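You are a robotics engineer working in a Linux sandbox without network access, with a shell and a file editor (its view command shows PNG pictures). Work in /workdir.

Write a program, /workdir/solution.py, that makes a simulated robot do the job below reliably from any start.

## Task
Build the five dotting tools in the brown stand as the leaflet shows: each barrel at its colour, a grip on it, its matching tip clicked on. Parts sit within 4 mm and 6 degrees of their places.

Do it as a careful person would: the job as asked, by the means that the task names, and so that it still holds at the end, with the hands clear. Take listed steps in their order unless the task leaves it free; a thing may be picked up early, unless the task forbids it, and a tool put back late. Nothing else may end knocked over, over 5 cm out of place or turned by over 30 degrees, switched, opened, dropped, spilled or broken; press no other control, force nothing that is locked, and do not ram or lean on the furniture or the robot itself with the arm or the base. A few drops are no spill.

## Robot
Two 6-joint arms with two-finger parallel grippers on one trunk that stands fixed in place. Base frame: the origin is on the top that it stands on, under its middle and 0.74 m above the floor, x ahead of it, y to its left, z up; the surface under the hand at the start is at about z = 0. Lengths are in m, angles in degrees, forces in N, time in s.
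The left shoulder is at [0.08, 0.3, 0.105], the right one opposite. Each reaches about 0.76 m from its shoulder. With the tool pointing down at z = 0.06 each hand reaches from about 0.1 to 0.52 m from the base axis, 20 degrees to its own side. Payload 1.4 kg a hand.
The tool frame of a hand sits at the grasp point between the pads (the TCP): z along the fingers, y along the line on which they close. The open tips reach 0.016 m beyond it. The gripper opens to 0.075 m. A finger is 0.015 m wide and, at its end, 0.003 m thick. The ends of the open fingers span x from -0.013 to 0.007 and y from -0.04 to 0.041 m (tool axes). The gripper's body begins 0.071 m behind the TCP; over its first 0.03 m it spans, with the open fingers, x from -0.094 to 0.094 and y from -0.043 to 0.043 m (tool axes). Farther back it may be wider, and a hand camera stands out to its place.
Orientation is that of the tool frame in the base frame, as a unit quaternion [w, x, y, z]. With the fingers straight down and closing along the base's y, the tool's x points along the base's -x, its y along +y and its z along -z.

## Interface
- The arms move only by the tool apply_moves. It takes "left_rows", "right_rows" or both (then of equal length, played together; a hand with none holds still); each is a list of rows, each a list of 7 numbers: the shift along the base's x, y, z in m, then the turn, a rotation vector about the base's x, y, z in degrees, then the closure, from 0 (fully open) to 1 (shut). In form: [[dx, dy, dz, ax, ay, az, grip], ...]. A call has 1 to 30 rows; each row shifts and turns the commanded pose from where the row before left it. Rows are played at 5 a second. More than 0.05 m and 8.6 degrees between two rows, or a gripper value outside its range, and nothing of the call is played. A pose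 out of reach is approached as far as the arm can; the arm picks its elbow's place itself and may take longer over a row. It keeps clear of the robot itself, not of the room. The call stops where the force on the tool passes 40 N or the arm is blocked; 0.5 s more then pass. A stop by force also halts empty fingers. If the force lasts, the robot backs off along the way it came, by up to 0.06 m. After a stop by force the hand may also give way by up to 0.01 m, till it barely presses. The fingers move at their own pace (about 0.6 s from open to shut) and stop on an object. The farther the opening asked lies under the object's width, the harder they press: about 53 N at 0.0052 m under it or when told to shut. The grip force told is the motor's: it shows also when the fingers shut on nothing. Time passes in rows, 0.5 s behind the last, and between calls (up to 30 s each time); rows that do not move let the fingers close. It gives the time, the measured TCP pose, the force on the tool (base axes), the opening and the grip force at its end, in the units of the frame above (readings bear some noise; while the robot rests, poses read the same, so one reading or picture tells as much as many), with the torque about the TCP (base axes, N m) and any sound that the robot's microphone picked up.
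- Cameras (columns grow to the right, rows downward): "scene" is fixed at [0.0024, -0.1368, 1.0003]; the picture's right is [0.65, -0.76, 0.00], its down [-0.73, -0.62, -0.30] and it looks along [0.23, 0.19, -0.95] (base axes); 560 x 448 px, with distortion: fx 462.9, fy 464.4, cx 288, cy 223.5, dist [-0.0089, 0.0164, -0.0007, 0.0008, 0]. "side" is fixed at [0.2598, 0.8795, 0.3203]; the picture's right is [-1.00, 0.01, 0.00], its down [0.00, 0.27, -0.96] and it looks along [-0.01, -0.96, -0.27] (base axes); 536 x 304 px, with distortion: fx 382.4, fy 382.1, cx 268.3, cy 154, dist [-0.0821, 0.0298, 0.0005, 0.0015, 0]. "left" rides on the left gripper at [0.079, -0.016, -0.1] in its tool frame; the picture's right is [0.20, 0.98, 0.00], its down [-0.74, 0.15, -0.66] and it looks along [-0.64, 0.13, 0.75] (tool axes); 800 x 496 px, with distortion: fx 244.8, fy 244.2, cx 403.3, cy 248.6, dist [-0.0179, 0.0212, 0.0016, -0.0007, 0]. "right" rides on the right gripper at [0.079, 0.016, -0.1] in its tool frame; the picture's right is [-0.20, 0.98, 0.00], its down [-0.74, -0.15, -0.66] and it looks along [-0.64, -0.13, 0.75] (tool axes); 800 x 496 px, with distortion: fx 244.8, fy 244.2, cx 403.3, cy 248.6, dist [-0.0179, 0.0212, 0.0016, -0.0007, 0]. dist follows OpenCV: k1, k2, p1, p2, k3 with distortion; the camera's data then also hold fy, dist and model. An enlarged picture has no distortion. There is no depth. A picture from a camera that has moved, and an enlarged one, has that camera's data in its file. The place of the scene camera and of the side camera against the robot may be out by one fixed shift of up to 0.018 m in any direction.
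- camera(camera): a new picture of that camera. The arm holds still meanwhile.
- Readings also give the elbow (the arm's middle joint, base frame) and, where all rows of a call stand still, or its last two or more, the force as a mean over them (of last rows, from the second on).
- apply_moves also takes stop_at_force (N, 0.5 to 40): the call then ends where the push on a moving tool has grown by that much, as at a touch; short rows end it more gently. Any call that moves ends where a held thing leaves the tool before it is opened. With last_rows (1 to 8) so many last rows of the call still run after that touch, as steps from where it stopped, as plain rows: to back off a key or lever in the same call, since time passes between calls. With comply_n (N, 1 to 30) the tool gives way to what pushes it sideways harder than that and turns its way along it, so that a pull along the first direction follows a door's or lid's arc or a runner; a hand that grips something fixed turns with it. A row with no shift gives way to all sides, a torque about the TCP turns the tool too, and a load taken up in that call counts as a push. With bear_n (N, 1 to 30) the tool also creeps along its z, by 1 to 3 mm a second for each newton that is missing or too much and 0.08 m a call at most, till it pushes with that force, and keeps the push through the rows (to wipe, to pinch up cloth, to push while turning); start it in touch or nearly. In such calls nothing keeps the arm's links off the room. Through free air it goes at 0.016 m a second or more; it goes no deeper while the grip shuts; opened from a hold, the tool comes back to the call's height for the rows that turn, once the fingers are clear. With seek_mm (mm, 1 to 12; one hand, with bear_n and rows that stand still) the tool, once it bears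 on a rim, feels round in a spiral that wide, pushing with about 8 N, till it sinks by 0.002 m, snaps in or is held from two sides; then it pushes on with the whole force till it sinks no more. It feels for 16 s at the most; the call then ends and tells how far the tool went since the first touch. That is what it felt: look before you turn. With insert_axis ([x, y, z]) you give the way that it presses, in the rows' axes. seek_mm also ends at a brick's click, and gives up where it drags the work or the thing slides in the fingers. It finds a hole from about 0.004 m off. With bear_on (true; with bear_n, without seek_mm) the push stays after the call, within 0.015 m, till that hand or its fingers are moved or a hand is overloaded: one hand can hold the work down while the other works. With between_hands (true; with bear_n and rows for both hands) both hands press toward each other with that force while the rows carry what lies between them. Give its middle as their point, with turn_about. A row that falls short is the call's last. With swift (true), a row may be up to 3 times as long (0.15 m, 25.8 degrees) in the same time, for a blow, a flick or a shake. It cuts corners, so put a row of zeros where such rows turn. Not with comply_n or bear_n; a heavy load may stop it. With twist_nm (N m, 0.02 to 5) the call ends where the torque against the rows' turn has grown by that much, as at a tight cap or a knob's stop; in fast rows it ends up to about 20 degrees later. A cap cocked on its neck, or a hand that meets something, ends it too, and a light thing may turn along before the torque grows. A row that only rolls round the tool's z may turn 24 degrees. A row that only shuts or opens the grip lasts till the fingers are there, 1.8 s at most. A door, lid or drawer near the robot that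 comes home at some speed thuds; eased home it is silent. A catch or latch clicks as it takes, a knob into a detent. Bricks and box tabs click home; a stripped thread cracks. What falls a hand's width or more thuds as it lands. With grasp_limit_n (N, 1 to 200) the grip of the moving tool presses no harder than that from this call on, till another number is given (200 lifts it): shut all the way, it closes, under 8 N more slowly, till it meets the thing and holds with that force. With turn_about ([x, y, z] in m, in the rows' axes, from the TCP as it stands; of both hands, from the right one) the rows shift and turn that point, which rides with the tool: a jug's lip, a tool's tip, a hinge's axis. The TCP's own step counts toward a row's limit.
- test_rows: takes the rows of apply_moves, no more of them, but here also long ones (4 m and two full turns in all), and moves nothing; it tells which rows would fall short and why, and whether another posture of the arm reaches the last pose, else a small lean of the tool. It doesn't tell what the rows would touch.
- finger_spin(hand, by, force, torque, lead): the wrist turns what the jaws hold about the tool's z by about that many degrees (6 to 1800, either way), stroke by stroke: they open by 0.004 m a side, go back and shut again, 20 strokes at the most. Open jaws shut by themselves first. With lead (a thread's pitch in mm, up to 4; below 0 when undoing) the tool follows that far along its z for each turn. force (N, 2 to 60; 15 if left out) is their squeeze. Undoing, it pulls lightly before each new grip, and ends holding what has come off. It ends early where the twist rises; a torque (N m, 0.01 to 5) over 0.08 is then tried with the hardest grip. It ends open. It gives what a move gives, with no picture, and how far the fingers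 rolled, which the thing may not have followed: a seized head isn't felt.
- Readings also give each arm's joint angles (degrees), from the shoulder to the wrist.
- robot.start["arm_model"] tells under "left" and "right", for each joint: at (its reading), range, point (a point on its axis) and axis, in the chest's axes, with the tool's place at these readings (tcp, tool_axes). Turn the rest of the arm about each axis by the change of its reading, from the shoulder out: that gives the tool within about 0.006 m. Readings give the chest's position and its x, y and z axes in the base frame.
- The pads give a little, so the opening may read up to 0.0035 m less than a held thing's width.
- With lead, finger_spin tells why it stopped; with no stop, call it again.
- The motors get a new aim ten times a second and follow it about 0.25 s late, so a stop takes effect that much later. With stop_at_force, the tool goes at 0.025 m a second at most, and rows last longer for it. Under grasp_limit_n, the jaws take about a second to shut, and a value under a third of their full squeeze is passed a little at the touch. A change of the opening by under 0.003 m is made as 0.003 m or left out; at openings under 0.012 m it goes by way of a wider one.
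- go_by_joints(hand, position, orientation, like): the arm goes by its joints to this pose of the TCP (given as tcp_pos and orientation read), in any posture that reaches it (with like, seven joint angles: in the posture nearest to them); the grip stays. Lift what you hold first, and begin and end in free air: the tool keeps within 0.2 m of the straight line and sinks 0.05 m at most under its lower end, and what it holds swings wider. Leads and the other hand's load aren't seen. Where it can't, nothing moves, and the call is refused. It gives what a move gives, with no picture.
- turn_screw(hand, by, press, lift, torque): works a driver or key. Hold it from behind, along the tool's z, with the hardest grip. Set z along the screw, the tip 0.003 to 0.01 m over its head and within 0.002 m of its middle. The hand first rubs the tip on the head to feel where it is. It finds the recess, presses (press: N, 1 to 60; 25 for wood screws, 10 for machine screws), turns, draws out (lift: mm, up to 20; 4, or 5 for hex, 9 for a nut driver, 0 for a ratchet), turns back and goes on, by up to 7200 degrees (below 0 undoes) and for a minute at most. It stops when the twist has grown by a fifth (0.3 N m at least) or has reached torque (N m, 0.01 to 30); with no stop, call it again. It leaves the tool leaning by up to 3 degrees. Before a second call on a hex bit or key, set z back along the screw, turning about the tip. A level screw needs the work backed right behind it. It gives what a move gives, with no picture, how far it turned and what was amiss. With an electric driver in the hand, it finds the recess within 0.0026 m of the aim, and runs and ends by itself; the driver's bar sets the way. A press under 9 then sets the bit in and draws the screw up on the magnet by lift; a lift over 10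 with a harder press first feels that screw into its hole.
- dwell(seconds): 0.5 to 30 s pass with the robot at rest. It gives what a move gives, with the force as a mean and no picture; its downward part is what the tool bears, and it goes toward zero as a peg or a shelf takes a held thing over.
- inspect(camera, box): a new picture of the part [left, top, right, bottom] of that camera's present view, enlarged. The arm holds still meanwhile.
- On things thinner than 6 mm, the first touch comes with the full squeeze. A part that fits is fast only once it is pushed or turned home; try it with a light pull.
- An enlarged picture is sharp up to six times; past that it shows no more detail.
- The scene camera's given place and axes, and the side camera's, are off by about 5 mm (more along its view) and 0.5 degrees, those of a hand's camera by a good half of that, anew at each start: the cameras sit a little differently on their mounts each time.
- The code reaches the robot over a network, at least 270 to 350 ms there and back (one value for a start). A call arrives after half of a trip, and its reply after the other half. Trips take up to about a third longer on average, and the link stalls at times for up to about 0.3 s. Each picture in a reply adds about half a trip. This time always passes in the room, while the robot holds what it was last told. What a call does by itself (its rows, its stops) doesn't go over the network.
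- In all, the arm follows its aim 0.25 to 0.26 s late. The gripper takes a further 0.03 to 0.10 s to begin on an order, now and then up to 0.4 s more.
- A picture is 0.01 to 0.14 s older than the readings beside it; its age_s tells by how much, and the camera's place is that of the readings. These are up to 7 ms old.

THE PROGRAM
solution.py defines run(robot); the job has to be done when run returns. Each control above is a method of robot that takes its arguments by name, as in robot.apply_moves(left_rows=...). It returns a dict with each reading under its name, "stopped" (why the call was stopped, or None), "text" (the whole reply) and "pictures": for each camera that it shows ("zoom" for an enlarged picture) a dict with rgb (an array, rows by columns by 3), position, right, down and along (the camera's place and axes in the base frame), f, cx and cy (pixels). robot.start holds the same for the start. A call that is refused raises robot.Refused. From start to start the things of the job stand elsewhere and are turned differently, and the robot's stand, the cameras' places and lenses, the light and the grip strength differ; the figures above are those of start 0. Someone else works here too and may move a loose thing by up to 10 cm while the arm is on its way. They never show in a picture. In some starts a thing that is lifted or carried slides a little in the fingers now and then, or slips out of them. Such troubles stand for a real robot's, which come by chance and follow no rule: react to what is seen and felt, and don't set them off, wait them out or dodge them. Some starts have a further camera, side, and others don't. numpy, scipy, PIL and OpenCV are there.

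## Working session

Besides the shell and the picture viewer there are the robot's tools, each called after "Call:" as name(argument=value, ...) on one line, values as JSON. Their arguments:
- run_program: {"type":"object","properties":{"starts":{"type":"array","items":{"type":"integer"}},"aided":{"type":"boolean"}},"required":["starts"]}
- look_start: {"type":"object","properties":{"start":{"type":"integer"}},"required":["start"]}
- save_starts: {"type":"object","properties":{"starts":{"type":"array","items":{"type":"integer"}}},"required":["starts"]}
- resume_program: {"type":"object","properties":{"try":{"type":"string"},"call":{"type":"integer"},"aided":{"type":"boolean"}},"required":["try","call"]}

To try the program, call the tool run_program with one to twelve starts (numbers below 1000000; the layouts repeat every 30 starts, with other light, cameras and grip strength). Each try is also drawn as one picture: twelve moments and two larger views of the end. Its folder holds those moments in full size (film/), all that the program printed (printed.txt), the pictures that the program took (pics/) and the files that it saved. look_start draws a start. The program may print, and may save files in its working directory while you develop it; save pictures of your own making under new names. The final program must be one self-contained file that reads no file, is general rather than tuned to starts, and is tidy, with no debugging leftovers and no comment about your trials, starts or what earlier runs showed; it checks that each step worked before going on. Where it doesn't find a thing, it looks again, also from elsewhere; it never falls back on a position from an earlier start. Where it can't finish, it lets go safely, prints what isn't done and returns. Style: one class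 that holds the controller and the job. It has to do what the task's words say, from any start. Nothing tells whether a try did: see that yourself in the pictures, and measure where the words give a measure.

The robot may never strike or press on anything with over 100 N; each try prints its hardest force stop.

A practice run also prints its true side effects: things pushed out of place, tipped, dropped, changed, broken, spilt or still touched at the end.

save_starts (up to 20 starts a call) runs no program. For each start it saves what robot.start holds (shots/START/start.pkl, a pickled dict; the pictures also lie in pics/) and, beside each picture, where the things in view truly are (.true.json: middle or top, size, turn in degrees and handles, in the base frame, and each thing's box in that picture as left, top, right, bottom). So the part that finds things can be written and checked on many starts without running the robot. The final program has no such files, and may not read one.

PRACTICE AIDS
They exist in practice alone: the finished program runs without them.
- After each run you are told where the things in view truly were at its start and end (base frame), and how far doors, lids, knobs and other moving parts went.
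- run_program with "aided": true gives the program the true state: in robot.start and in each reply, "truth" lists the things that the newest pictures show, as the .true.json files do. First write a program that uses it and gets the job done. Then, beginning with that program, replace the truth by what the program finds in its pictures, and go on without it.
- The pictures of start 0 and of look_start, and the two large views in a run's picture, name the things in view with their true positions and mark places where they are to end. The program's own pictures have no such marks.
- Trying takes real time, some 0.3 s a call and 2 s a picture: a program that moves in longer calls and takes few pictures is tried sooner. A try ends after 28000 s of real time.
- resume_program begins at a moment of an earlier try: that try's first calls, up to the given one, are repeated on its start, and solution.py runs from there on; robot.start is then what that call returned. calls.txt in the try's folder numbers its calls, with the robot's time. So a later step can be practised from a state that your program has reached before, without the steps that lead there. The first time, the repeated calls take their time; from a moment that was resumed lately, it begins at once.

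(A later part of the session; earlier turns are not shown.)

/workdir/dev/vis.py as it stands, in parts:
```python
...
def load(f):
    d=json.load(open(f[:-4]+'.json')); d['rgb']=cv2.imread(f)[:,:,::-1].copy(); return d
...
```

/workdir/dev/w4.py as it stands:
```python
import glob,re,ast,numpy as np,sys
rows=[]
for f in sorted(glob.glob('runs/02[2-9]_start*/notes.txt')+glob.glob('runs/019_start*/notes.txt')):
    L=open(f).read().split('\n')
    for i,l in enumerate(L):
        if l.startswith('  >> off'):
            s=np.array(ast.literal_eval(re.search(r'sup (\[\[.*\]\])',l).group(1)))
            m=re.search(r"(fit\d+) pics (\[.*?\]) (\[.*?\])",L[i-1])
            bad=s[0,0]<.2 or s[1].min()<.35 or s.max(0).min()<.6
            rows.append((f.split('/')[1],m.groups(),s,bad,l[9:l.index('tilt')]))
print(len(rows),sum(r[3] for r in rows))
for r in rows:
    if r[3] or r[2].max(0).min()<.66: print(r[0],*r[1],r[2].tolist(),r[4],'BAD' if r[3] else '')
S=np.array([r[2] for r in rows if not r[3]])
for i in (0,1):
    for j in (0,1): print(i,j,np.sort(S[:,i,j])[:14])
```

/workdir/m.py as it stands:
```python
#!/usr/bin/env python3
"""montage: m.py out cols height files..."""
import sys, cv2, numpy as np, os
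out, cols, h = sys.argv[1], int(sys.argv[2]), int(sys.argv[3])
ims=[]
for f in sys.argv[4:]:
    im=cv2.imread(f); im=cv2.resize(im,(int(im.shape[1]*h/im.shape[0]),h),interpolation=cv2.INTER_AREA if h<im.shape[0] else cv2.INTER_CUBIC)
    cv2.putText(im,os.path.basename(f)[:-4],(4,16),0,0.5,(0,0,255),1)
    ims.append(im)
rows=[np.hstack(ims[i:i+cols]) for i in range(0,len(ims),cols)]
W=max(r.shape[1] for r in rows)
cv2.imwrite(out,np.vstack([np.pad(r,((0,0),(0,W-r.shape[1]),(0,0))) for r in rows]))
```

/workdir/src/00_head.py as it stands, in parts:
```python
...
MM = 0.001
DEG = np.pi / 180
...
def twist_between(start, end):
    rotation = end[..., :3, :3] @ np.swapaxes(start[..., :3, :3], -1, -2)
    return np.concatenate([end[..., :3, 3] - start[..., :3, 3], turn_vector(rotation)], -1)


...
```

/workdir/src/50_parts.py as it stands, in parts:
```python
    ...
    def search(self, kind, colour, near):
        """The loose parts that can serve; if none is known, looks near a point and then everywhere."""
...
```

```bash
cd /workdir && cat >> dev/w4.py <<'EOF'
import collections
print(collections.Counter((r[0],r[1][2]) for r in rows if not r[3] and r[2][0,1]<.45))
print([ (r[0],r[1][0],r[2].tolist()) for r in rows if not r[3] and r[2][0,1]<.45][:8])
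EOF
python3 dev/w4.py | tail -2; cat dev/pic.py; python3 dev/pic.py 024_start10 841 844 847 849
```

```text
Counter({('019_start4', "['barrel', 'stand']"): 9, ('022_start6', "['barrel', 'stand']"): 9, ('019_start3', "['barrel', 'stand']"): 6, ('022_start3', "['barrel', 'stand']"): 6, ('024_start22', "['barrel', 'stand']"): 6, ('024_start28', "['barrel', 'stand']"): 6, ('019_start5', "['barrel', 'stand']"): 5, ('022_start5', "['barrel', 'stand']"): 4, ('024_start10', "['barrel', 'stand']"): 3, ('024_start8', "['barrel', 'stand']"): 3, ('024_start12', "['barrel', 'stand']"): 2, ('024_start19', "['barrel', 'stand']"): 2})
[('019_start3', 'fit3', [[0.8, 0.0], [0.88, 1.0]]), ('019_start3', 'fit7', [[0.88, 0.0], [0.9, 1.0]]), ('019_start3', 'fit10', [[0.83, 0.0], [0.88, 0.99]]), ('019_start3', 'fit15', [[0.86, 0.0], [0.91, 0.98]]), ('019_start3', 'fit18', [[0.78, 0.0], [0.94, 1.0]]), ('019_start3', 'fit21', [[0.9, 0.0], [0.91, 1.0]]), ('019_start4', 'fit3', [[0.84, 0.0], [0.88, 0.99]]), ('019_start4', 'fit7', [[0.93, 0.0], [0.9, 1.0]])]
import sys,glob
def picfile(run,call):
    calls=[l.split() for l in open(f'/workdir/runs/{run}/calls.txt')]
    ins=[int(c[0]) for c in calls if c[-1]=='inspect']
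    fs=sorted(glob.glob(f'/workdir/runs/{run}/pics/*_zoom.png'),key=lambda f:int(f.split('/')[-1].split('_')[0]))
    ins=ins[-len(fs):]
    return fs[ins.index(call)]
if __name__=='__main__': print(' '.join(picfile(sys.argv[1],int(c)) for c in sys.argv[2:]))
/workdir/runs/024_start10/pics/903_zoom.png /workdir/runs/024_start10/pics/906_zoom.png /workdir/runs/024_start10/pics/909_zoom.png /workdir/runs/024_start10/pics/911_zoom.png
```

View /workdir/v/a.png

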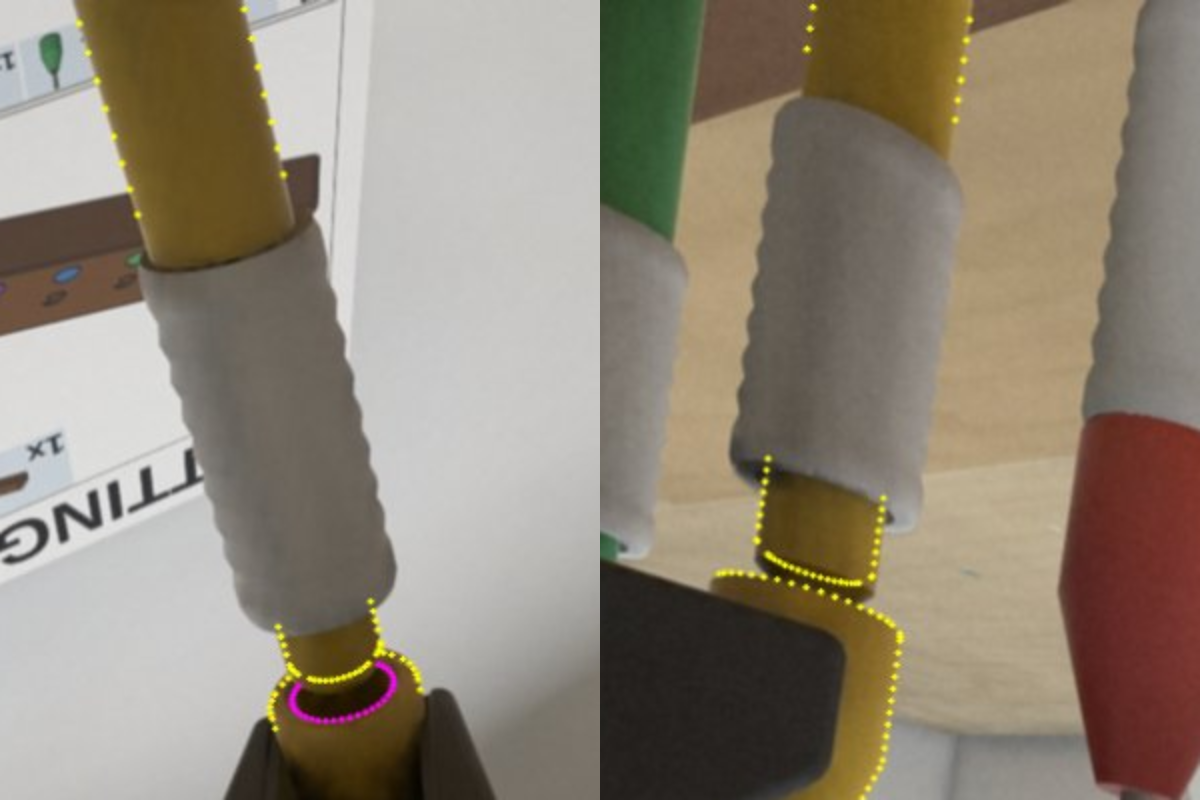

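```bash
cd /workdir && python3 m.py v/a.png 2 330 $(python3 dev/pic.py 024_start10 841 844 847 849)
```

```text
(no output)
```

View /workdir/v/a.png

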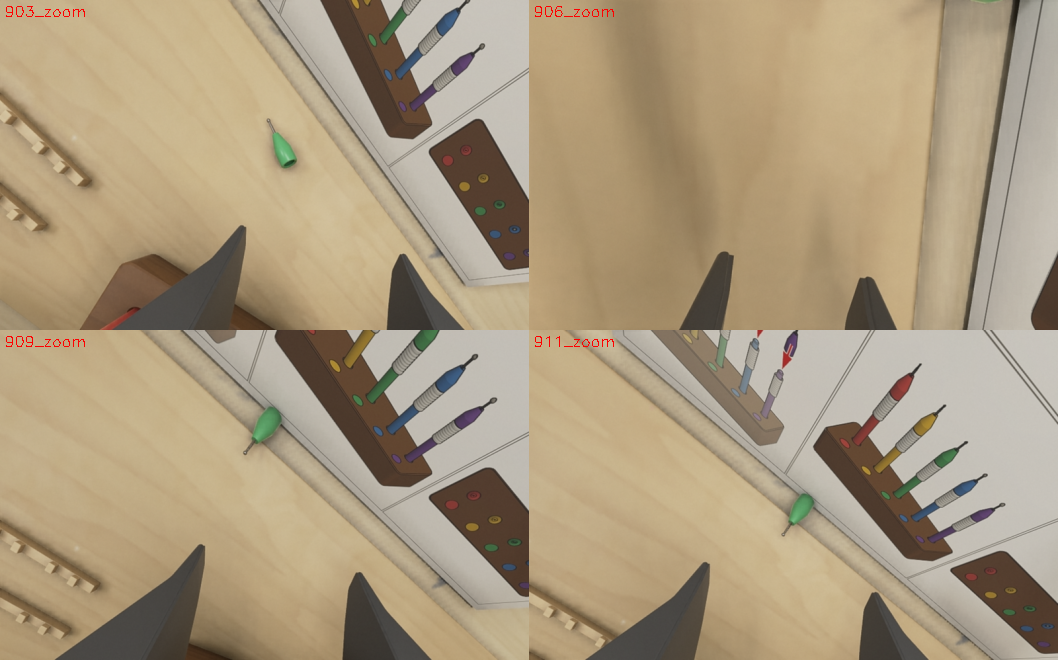

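```bash
cd /workdir && ls runs/024_start10 | grep -v "^fit\|pkl"; ls runs/024_start10/film; ls runs | tail -15
```

```text
calls.txt
film
film.png
notes.txt
pics
printed.txt
solution.py
00_0s.png
01_54s.png
02_99s.png
03_171s.png
04_270s.png
05_414s.png
06_570s.png
07_790s.png
08_985s.png
09_1219s.png
10_1426s.png
11_1617s.png
021_start3
021_start5
021_start6
022_start3
022_start5
022_start6
023_start0
023_start4
023_start5
024_start10
024_start12
024_start19
024_start22
024_start28
024_start8
```

View /workdir/runs/024_start10/film.png

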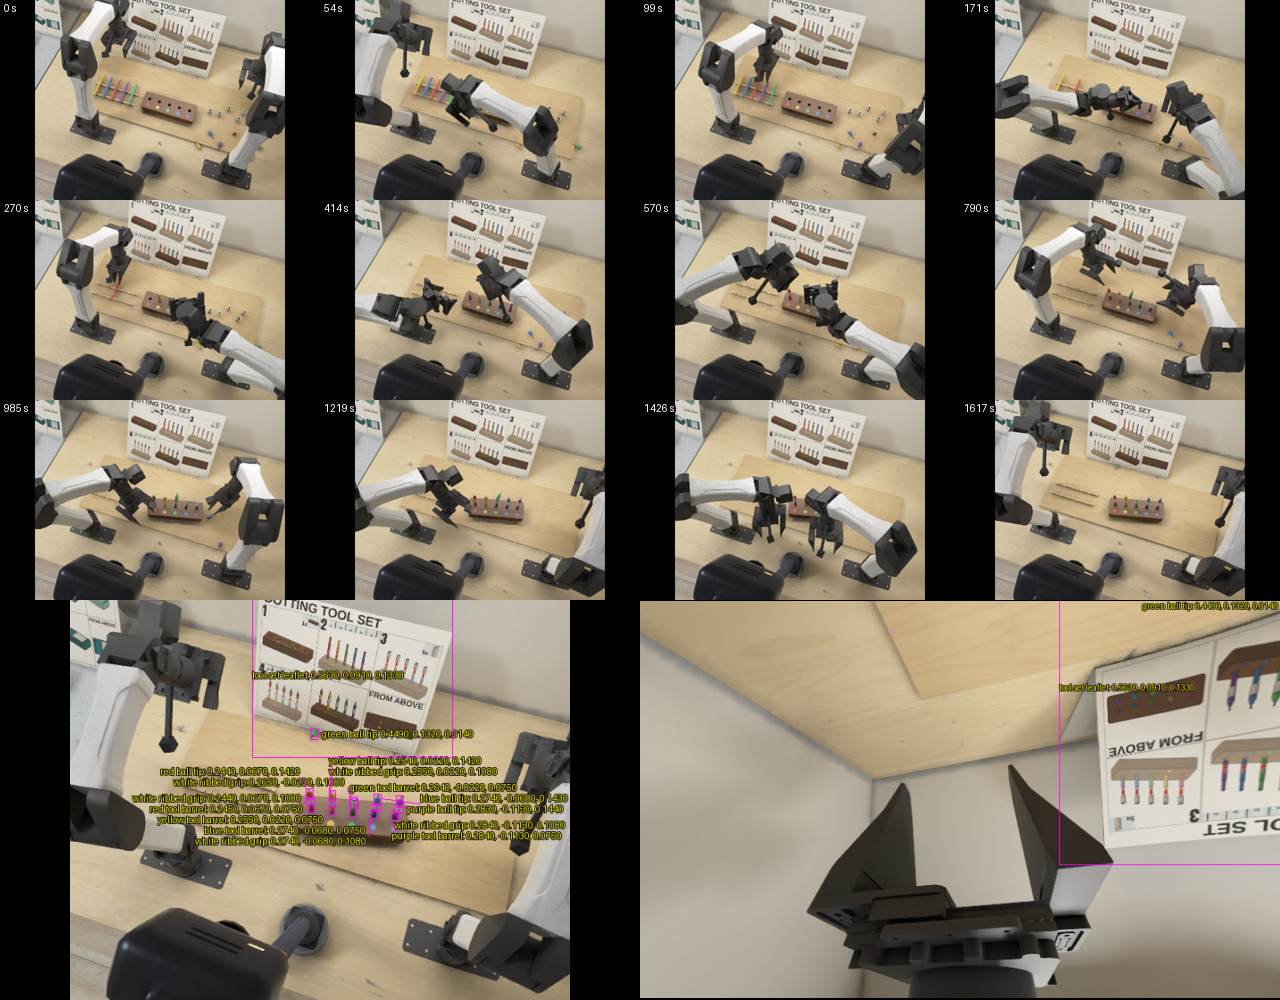

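```bash
cd /workdir && cat > dev/s1.py <<'EOF'
# stand drift by step, from the state dumps
import sys; __name__='x'
exec(open('/workdir/dev/off.py').read())
import re
for run in sys.argv[1:]:
    adv={int(m[2]):m[0][0]+m[1][:2] for m in re.findall(r'ADVANCE (\w+) (\w+) call (\d+)',open(f'/workdir/runs/{run}/notes.txt').read())}
    out=[];last=None;lastname=''
    for n in sorted(adv):
        d=pickle.load(open(f'/workdir/runs/{run}/st{n}.pkl','rb')); t=twist_between(d['board'],d['stand'].pose); t=np.array([t[0]/MM,t[1]/MM,t[5]/DEG])
        if last is not None and np.abs(t-last).max()>2: out.append(f'{lastname}>{t.round(0).astype(int)}')
        last=t; lastname=f'{adv[n]}@{n}'
    print(run,' '.join(out),'end',last.round(1))
EOF
python3 dev/s1.py 022_start3 022_start5 022_start6 024_start8 024_start12 024_start19 024_start22 024_start28 019_start4; for r in 022_start3 022_start5 022_start6 024_start8 024_start12 024_start19 024_start22 024_start28 019_start4; do echo $r $(grep "TRUE.*barrel" runs/$r/notes.txt | sed 's/.*barrel \[\(.*\), 0.0[0-9]*\] tilt.*/(\1)/' | sort -u); done; python3 - <<'EOF'
import json,glob
for s in (3,5,6,8,12,19,22,28,4):
    for t in json.load(open(f'/workdir/shots/{s}/pics/000_scene.true.json'))['things']:
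        if 'leaflet' in t['name'] or 'stand' in t['name'] or 'board' in t['name']: print(s,t['name'],t['centre'],t.get('yaw'))
EOF
```

```text
022_start3 gre@192>[2 0 0] end [ 2.3 -2.3 -0.3]
022_start5 bre@174>[ 1 -4  0] end [ 2.1 -1.3  0.4]
022_start6  end [0.  1.3 0.3]
024_start8 bgr@105>[ 3 -4  0] bye@157>[ 5 -7  0] bre@183>[ 3 -7  0] gre@211>[ 5 -7  0] tre@394>[ 5 -8  0] end [ 4.6 -6.9 -0.3]
024_start12 bre@152>[-2 -1  0] gre@180>[0 1 0] end [ 0.7  0.8 -0.2]
024_start19 gbl@287>[ 5 -2 -1] tre@356>[ 1  0 -1] tre@379>[ 4 -1 -1] tye@443>[ 5 -2 -1] tgr@488>[ 4  1 -1] tgr@508>[ 3 -2 -1] tbl@555>[ 4 -2 -1] tpu@586>[ 4  0 -1] end [ 4.3 -0.4 -0.9]
024_start22 bgr@114>[ 3 -4  0] bye@156>[ 3 -1  1] bre@184>[ 2 -4  0] gre@212>[ 5 -3  0] end [ 4.2 -2.9  0.2]
024_start28 bpu@55>[-1 -2  1] gre@206>[1 0 0] tre@374>[2 1 0] tbl@553>[ 3 -1  0] tbl@647>[-15  -7  -7] tbl@669>[-12  -8  -7] end [-13.2  -7.2  -6.7]
019_start4 gpu@328>[ 5  2 -1] end [ 5.   1.6 -0.7]
022_start3 (0.315, -0.038) (0.315, -0.084) (0.315, 0.008) (0.315, 0.054) (0.316, 0.1)
022_start5 (0.264, 0.103) (0.264, 0.149) (0.265, 0.01) (0.265, 0.057) (0.266, -0.036)
022_start6 (0.313, -0.04) (0.313, -0.086) (0.313, -0.132) (0.313, 0.006) (0.313, 0.052)
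024_start8 (0.267, -0.141) (0.268, -0.002) (0.268, -0.049) (0.268, -0.094) (0.269, 0.044)
024_start12 (0.263, -0.033) (0.263, 0.013) (0.264, 0.059) (0.264, 0.106) (0.264, 0.152)
024_start19 (0.266, 0.066) (0.266, 0.112) (0.266, 0.158) (0.267, 0.204) (0.267, 0.25)
024_start22 (0.317, 0.106) (0.317, 0.152) (0.317, 0.198) (0.318, 0.014) (0.318, 0.06)
024_start28 (0.24, -0.14) (0.245, -0.094) (0.25, -0.048) (0.255, -0.002) (0.26, 0.044)
019_start4 (0.317, 0.064) (0.317, 0.11) (0.317, 0.156) (0.317, 0.202) (0.318, 0.018)
3 tool work board [0.348, 0.009, 0.012] -90.0
5 tool work board [0.298, 0.059, 0.012] -90.0
6 brown tool stand [0.308, -0.041, 0.029] -90.0
8 tool set leaflet [0.562, -0.051, 0.133] -90.0
8 tool work board [0.298, -0.041, 0.012] -90.0
12 tool work board [0.298, 0.059, 0.012] -90.0
19 tool work board [0.298, 0.159, 0.012] -90.0
22 tool work board [0.348, 0.109, 0.012] -90.0
28 tool work board [0.298, -0.041, 0.012] -90.0
4 tool work board [0.348, 0.109, 0.012] -90.0
```

```bash
cd /workdir && awk '/ADVANCE barrel green call 105/,/ADVANCE barrel yellow/' runs/024_start8/notes.txt | grep -v "^    fit" | cut -c1-200; awk '/ADVANCE barrel green call 114/,/ADVANCE barrel yellow/' runs/024_start22/notes.txt | grep -v "^    fit" | cut -c1-200
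```

```text
ADVANCE barrel green call 105
  #106 t=178.5 l n=17 d=[ -43.8 -172.7   75.3] w=[-46.4 -84.3 -43.4] g=1.00  p [254.3 -34.4 161.6] dr [-45.9 -82.4 -46.2] F [1.3, -0.8, 0.1] o 0.0077 51.3   
  #107 t=181.4 r n=9 d=[-77.1 142.5   4.5] w=[ 3.4 -7.6 37.8] g=0.00  p [199.4 -61.9 158.8] dr [ 5.9 -6.4 37.8] F [0.0, -0.4, 1.6] o 0.075 0.0   
  >> off [-1.27  4.67 47.  ] tilt [ 0.43 -0.86] seat [263.04 -44.28  19.14] [0.05 0.05] sup [[0.92, 0.9], [0.91, 0.98]] sd [0.21 0.28 0.11]
  #110 t=184.3 l n=2 d=[  0.6  -3.4 -15.2] w=[-0.8 -0.4  0. ] g=1.00  p [255.8 -37.4 148. ] dr [-0.7 -0.3  0.1] F [0.0, -0.1, 1.1] o 0.0077 50.8   
  >> off [ 0.39 -0.11 34.21] tilt [-0.13 -0.17] seat [264.14 -43.76  18.75] [0.17 0.12] sup [[0.9, 0.98], [0.9, 0.99]] sd [0.2  0.26 0.09]
  #113 t=187.1 l n=1 d=[-0.2  0.4 -2.2] w=[-0.2  0.1  0. ] g=1.00  p [256.  -38.2 144.3] dr [-0.   0.  -0.2] F [0.4, 0.7, 1.4] o 0.0077 51.5   
  >> off [ 0.46 -1.   30.36] tilt [-0.12 -0.24] seat [264.16 -43.59  18.93] [0.16 0.18] sup [[0.89, 1.0], [0.91, 1.0]] sd [0.2  0.26 0.09]
  #116 t=190.0 l n=2 d=[ 0.  -0.  -5.4] w=[ 0. -0.  0.] g=1.00  p [255.7 -38.4 141.9] dr [-0.2 -0.2  0.1] F [-1.4, 3.1, 3.0] o 0.0077 50.9   
  >> off [ 0.4  -1.22 28.5 ] tilt [-0.27  0.01] seat [263.79 -44.4   18.43] [0.22 0.13] sup [[0.93, 0.98], [0.87, 1.0]] sd [0.24 0.32 0.18]
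  #119 t=194.7 l n=10 d=[0. 0. 0.] w=[0. 0. 0.] g=1.00  p [256.8 -38.7 141.9] dr [-0.2 -0.2 -0.1] F [0.4, -2.1, 0.5] o 0.0077 51.0   
  >> off [-0.   -1.05 28.1 ] tilt [-0.52  0.11] seat [265.56 -44.97  18.79] [0.24 0.17] sup [[0.92, 0.97], [0.88, 0.99]] sd [0.24 0.32 0.19]
  #122 t=199.3 l n=10 d=[0. 0. 0.] w=[0. 0. 0.] g=1.00  p [255.9 -39.3 142. ] dr [ 0.2 -0.  -0.2] F [0.0, 2.0, -0.4] o 0.0077 50.9   
  >> off [-0.58  0.57 27.91] tilt [-0.5  -0.13] seat [265.19 -46.59  19.16] [0.22 0.17] sup [[0.91, 0.98], [0.89, 1.0]] sd [0.24 0.31 0.18]
  #125 t=202.1 l n=1 d=[-0.   0.1 10.4] w=[-0. -0.  0.] g=1.00  p [257.2 -39.4 151.3] dr [0.2 0.1 0.1] F [-0.1, -0.6, -1.8] o 0.0077 50.9   
  >> off [-0.43  0.62 37.22] tilt [-0.3  -0.28] seat [266.45 -46.44  19.04] [0.1  0.18] sup [[0.89, 0.99], [0.91, 1.0]] sd [0.21 0.28 0.1 ]
  #128 t=205.0 l n=1 d=[ 0.9 -0.2 -5.2] w=[-0.3  0.3 -0. ] g=1.00  p [257.8 -37.8 146.3] dr [-0.4  0.   0.2] F [-0.2, -1.2, 1.9] o 0.0077 50.5   
  >> off [-0.57  1.24 32.7 ] tilt [-0.28 -0.01] seat [267.02 -45.89  18.55] [0.16 0.19] sup [[0.91, 1.0], [0.9, 0.99]] sd [0.2  0.27 0.09]
  #131 t=207.8 l n=1 d=[ 1.  -1.2 -0.7] w=[-0.   0.3 -0. ] g=1.00  p [258.  -39.  143.4] dr [ 0.1  0.6 -0.1] F [-1.7, 2.7, 0.7] o 0.0077 51.0   
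  >> off [-1.44  0.08 29.56] tilt [ 0.33 -0.07] seat [267.17 -45.74  18.85] [0.23 0.21] sup [[0.89, 0.99], [0.87, 1.0]] sd [0.19 0.26 0.09]
  #134 t=210.7 l n=1 d=[0.9 0.1 2.4] w=[-0.1 -0.3  0. ] g=1.00  p [259.1 -39.2 147.6] dr [-0.2 -0.1  0. ] F [0.0, 0.2, -0.7] o 0.0077 50.1   
  >> off [-0.03 -0.69 33.52] tilt [0.24 0.16] seat [267.07 -46.05  18.91] [0.18 0.22] sup [[0.91, 1.0], [0.88, 1.0]] sd [0.2  0.27 0.09]
  #137 t=214.0 l n=3 d=[ 0.  -0.  -8.6] w=[ 0. -0.  0.] g=1.00  p [259.  -39.9 141.9] dr [-0.5 -0.5 -0. ] F [0.4, -1.2, 0.9] o 0.0077 51.5   
  >> off [ 0.48 -0.95 28.06] tilt [-0.15  0.62] seat [267.13 -46.49  18.88] [0.11 0.14] sup [[0.92, 0.85], [0.9, 1.0]] sd [0.25 0.32 0.19]
  #140 t=218.7 l n=10 d=[0. 0. 0.] w=[0. 0. 0.] g=1.00  p [259.3 -40.  138.2] dr [0.3 0.1 0.1] F [0.0, -1.1, -0.4] o 0.0077 51.1   
  >> off [-0.25  0.24 24.46] tilt [-0.04  0.17] seat [267.85 -47.15  19.01] [0.19 0.17] sup [[0.93, 0.96], [0.88, 1.0]] sd [0.22 0.29 0.17]
  #143 t=222.0 l n=3 d=[  0.   -0.1 -14.1] w=[0. 0. 0.] g=1.00 {'stop_at_force': 10} p [258.1 -40.2 126. ] dr [-0.2 -0.2 -0.1] F [0.1, -0.6, 0.6] o 0.0077 50.9   
  #144 t=223.4 l n=3 d=[  0.   -0.  -12.5] w=[0. 0. 0.] g=1.00 {'stop_at_force': 10} p [258.7 -40.7 113.6] dr [-0.1  0.   0.1] F [-1.5, 1.6, 3.8] o 0.0077 51.0   
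  #145 t=224.7 l n=1 d=[0. 0. 0.] w=[0. 0. 0.] g=0.73  p [258.3 -40.7 113.3] dr [-0.1  0.1  0.1] F [-1.5, -0.1, 1.4] o 0.0207 0.2   
  #146 t=226.3 l n=4 d=[-0.1  0.2 55.4] w=[-0. -0.  0.] g=0.73  p [256.5 -39.2 166.8] dr [ 0.3  0.1 -0. ] F [0.7, 0.1, -2.0] o 0.0207 0.0   
  >> off [-1.08 -0.9   0.17] tilt [0.36 0.03] seat [266.65 -46.09  18.92] [0.05 0.15] sup [[0.9, 1.0], [0.92, 0.99]] sd [0.3  0.38 0.08]
ADVANCE barrel yellow call 148
ADVANCE barrel green call 114
  #115 t=191.2 l n=17 d=[ -39.2 -174.7   74.9] w=[-51.4 -76.6 -50.2] g=1.00  p [312.  115.5 160. ] dr [-46.4 -81.2 -46.5] F [0.0, 0.4, 1.3] o 0.0076 52.9   
  #116 t=193.4 r n=6 d=[-50.  101.8   8.5] w=[ 3.4 -6.2 10.9] g=0.00  p [273.6  48.2 171.7] dr [ 3.9 -6.  11. ] F [-0.6, -1.4, -1.0] o 0.0752 0.1   
  >> off [ 0.5   4.18 48.72] tilt [ 0.27 -0.48] seat [314.82 105.38  18.88] [0.03 0.07] sup [[0.91, 1.0], [0.93, 0.96]] sd [0.22 0.28 0.11]
  #119 t=196.4 l n=2 d=[ -0.9  -3.5 -16.8] w=[-0.5 -0.3 -0. ] g=1.00  p [309.8 112.4 143.3] dr [-0.6 -0.2 -0.3] F [-2.0, 0.7, -0.4] o 0.0076 53.1   
  >> off [-2.49  0.16 31.77] tilt [ 0.18 -0.  ] seat [315.51 106.03  18.41] [0.09 0.14] sup [[0.88, 0.98], [0.85, 0.97]] sd [0.21 0.27 0.1 ]
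  #122 t=199.4 l n=1 d=[ 2.2 -0.1  0.2] w=[ 0.  -0.2 -0. ] g=1.00  p [312.3 112.5 142.7] dr [0.1 0.1 0.2] F [-2.2, 0.7, -2.2] o 0.0076 52.8   
  >> off [-0.63 -0.59 30.85] tilt [ 0.26 -0.09] seat [316.32 107.08  18.2 ] [0.08 0.15] sup [[0.85, 1.0], [0.89, 0.96]] sd [0.21 0.27 0.1 ]
  #125 t=202.7 l n=2 d=[-0.   0.  -5.9] w=[ 0. -0. -0.] g=1.00  p [313.  112.  139.3] dr [-0.2 -0.3 -0. ] F [-0.8, 1.1, 1.8] o 0.0076 52.8   
  >> off [ 0.33 -0.81 27.47] tilt [-0.04 -0.01] seat [316.07 106.93  18.14] [0.16 0.16] sup [[0.85, 1.0], [0.88, 0.98]] sd [0.27 0.34 0.18]
  #128 t=207.6 l n=10 d=[0. 0. 0.] w=[0. 0. 0.] g=1.00  p [312.8 111.4 139.1] dr [-0.   0.  -0.1] F [0.2, 0.4, 2.1] o 0.0076 52.8   
  >> off [-0.68 -0.05 27.14] tilt [-0.01  0.  ] seat [316.72 105.7   18.23] [0.19 0.13] sup [[0.83, 0.99], [0.91, 0.96]] sd [0.24 0.31 0.17]
  #131 t=212.5 l n=10 d=[0. 0. 0.] w=[0. 0. 0.] g=1.00  p [313.1 111.3 139.1] dr [-0.2 -0.1 -0.1] F [2.1, -0.8, 1.1] o 0.0076 52.7   
  >> off [-0.41  0.64 27.17] tilt [-0.01  0.03] seat [316.93 104.6   18.48] [0.18 0.13] sup [[0.85, 0.99], [0.88, 0.96]] sd [0.25 0.31 0.18]
  #134 t=215.5 l n=1 d=[-0.1  0.1 10.9] w=[ 0. -0. -0.] g=1.00  p [312.5 111.9 148.2] dr [ 0.2  0.4 -0. ] F [1.0, -1.1, -1.8] o 0.0076 52.9   
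  >> off [-0.88  1.44 36.89] tilt [0.42 0.07] seat [316.87 104.02  18.74] [0.02 0.01] sup [[0.89, 0.97], [0.9, 0.96]] sd [0.23 0.3  0.11]
  #137 t=218.4 l n=1 d=[ 0.2 -1.5 -4.9] w=[ 0.1 -0.4 -0. ] g=1.00  p [312.2 110.7 144.5] dr [ 0.  -0.3 -0.1] F [0.5, 0.2, 1.8] o 0.0076 52.8   
  >> off [-0.99  0.46 33.13] tilt [ 0.1  -0.08] seat [317.08 104.25  18.28] [0.11 0.05] sup [[0.9, 0.98], [0.86, 0.97]] sd [0.21 0.27 0.1 ]
  #140 t=221.8 l n=3 d=[-0.   0.  -8.2] w=[ 0. -0. -0.] g=1.00  p [313.  111.2 137.3] dr [-0.  -0.2  0.1] F [0.5, -0.2, 1.2] o 0.0076 53.1   
  >> off [-0.48  0.13 25.86] tilt [-0.04 -0.12] seat [317.51 105.33  18.29] [-0.01  0.16] sup [[0.88, 0.9], [0.88, 0.99]] sd [0.23 0.28 0.15]
  #143 t=225.2 l n=3 d=[  0.    0.  -14.1] w=[ 0.  0. -0.] g=1.00 {'stop_at_force': 10} p [312.9 110.4 122.1] dr [0. 0. 0.] F [0.4, 0.9, 0.3] o 0.0076 52.9   
  #144 t=226.7 l n=3 d=[  0.    0.  -10.8] w=[ 0.  0. -0.] g=1.00 {'stop_at_force': 10} p [313.1 110.9 112. ] dr [0.  0.1 0.2] F [-0.8, 0.4, 1.0] o 0.0076 53.1   
  #145 t=227.9 l n=1 d=[0. 0. 0.] w=[0. 0. 0.] g=0.73  p [313.1 111.  111. ] dr [0. 0. 0.] F [-1.0, 0.2, 1.2] o 0.0208 0.1   
  #146 t=229.5 l n=4 d=[-0.3  0.1 55.3] w=[ 0. -0. -0.] g=0.73  p [312.2 110.2 166.6] dr [ 0.  -0.1 -0.1] F [1.4, 0.9, -0.5] o 0.0208 0.1   
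  >> off [-0.75 -0.07 -0.01] tilt [0.34 0.05] seat [316.99 105.25  18.69] [0.04 0.1 ] sup [[0.93, 0.0], [0.92, 1.0]] sd [0.35 0.41 0.07]
ADVANCE barrel yellow call 148
```

```bash
cd /workdir && cat > dev/s2.py <<'EOF'
# how entering went: the measurement after each lowering and each rub
import sys,glob,re,numpy as np
for f in sorted(sum((glob.glob(f'runs/{a}*/notes.txt') for a in sys.argv[1:]),[])):
    kind=None; seq=[]; mark=None; rub=False; out=[]
    def flush():
        if rub: print(f.split('/')[1],kind,' '.join(seq))
    for l in open(f):
        if l.startswith('ADVANCE'):
            flush(); kind=' '.join(l.split()[1:3]+l.split()[4:]); seq=[]; rub=False
        elif l.startswith('  #'):
            m=re.search(r'n=(\d+) d=\[(.*?)\].*F \[(.*?)\]',l); d=np.array(m[2].split(),float); F=float(m[3].split(',')[2])
            if m[1]=='10' and abs(d).max()<.05: mark=f'RUB(F{F:.0f})'; rub=True
            elif abs(d[:2]).max()<.15 and -10<d[2]<-3 and 'stop_at' not in l: mark=f'| down{-d[2]:.0f}(F{F:.0f})'
        elif l.startswith('  >> off') and mark:
            o=np.array(re.search(r'off \[(.*?)\]',l)[1].split(),float); seq.append(f'{mark}:{np.hypot(*o[:2]):.1f}/{o[2]:.1f}'); mark=None
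    flush()
EOF
python3 dev/s2.py 019 022 024
```

```text
019_start3 barrel purple 54 | down8(F3):0.7/28.0 RUB(F-2):0.3/24.8
019_start3 barrel blue 81 | down6(F3):0.5/27.5 RUB(F-1):0.2/25.5
019_start3 barrel yellow 134 | down7(F4):1.3/28.5 RUB(F0):0.6/25.8
019_start3 barrel red 166 | down7(F5):0.9/28.5 RUB(F1):0.4/26.2
019_start4 barrel purple 56 | down8(F2):0.4/27.4 RUB(F0):0.6/24.5
019_start4 barrel blue 84 | down6(F3):1.2/27.9 RUB(F-1):0.7/25.9
019_start4 barrel yellow 144 | down7(F4):0.5/27.9 RUB(F-1):0.4/25.8
019_start4 barrel red 170 | down8(F4):1.1/28.3 RUB(F-1):0.1/24.8
019_start4 tip purple 627 | down7(F2):2.6/3.6 RUB(F7):2.4/3.3
019_start5 barrel blue 82 | down6(F4):0.8/27.8 RUB(F-0):0.5/26.2
019_start5 barrel green 112 | down8(F4):0.6/27.4 RUB(F0):0.4/26.2
019_start5 barrel yellow 140 | down6(F1):0.6/27.3 RUB(F1):0.3/25.9
019_start5 barrel red 169 | down6(F4):1.7/27.7 RUB(F1):0.2/26.6
022_start3 barrel green 108 | down8(F3):0.9/28.4 RUB(F0):0.6/24.6
022_start3 barrel yellow 135 | down8(F4):1.2/28.1 RUB(F-0):0.4/26.3
022_start5 barrel purple 58 | down8(F1):1.5/28.7 RUB(F-0):0.3/24.7
022_start5 barrel blue 85 | down6(F5):1.1/28.2 RUB(F0):0.5/25.5
022_start5 barrel red 174 | down7(F3):1.4/28.1 RUB(F0):0.1/25.6
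022_start5 tip red 418 | down7(F3):0.4/6.5 RUB(F4):0.4/6.2
022_start6 barrel purple 55 | down7(F2):0.5/27.4 RUB(F-0):0.6/24.1
022_start6 barrel blue 82 | down5(F1):0.8/27.9 RUB(F-1):0.0/26.1
022_start6 barrel green 112 | down6(F4):0.9/28.1 RUB(F-0):0.4/24.0
022_start6 barrel red 166 | down8(F4):0.7/28.1 RUB(F-1):0.8/27.2 RUB(F-0):0.5/25.0
024_start10 barrel purple 55 | down7(F4):0.8/28.2 RUB(F-0):0.4/25.2
024_start10 barrel green 110 | down8(F4):0.7/28.0 RUB(F0):0.4/26.9
024_start10 barrel yellow 137 | down8(F4):1.2/28.1 RUB(F-0):0.4/25.1
024_start10 barrel red 164 | down7(F3):0.7/28.1 RUB(F0):0.5/26.9
024_start12 barrel blue 78 | down7(F4):0.5/27.9 RUB(F-1):0.6/25.7
024_start12 barrel red 152 | down8(F4):0.5/28.0 RUB(F-0):0.3/24.0
024_start19 barrel purple 56 | down7(F3):1.1/28.0 RUB(F0):0.1/25.1
024_start19 barrel green 111 | down7(F5):0.6/27.9 RUB(F-1):0.3/25.4
024_start19 barrel yellow 138 | down7(F4):1.1/27.8 RUB(F0):0.2/26.5
024_start22 barrel purple 55 | down6(F2):0.4/27.9 RUB(F-1):0.6/25.9
024_start22 barrel blue 85 | down7(F3):0.7/27.8 RUB(F-1):0.5/25.5
024_start22 barrel green 114 | down6(F2):0.9/27.5 RUB(F2):0.7/27.1 RUB(F1):0.8/27.2 | down8(F1):0.5/25.9
024_start28 barrel purple 55 | down6(F1):2.0/29.0 RUB(F-1):1.4/26.3
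024_start28 barrel blue 86 | down6(F2):0.5/27.7 RUB(F-1):0.3/24.8
024_start28 barrel green 116 | down8(F3):0.5/27.7 RUB(F-1):0.5/23.5
024_start8 barrel green 105 | down5(F3):1.3/28.5 RUB(F0):1.1/28.1 RUB(F-0):0.8/27.9 | down9(F1):1.1/28.1 RUB(F-0):0.3/24.5
024_start8 barrel yellow 157 | down7(F5):1.4/28.5 RUB(F-1):0.5/24.8
```

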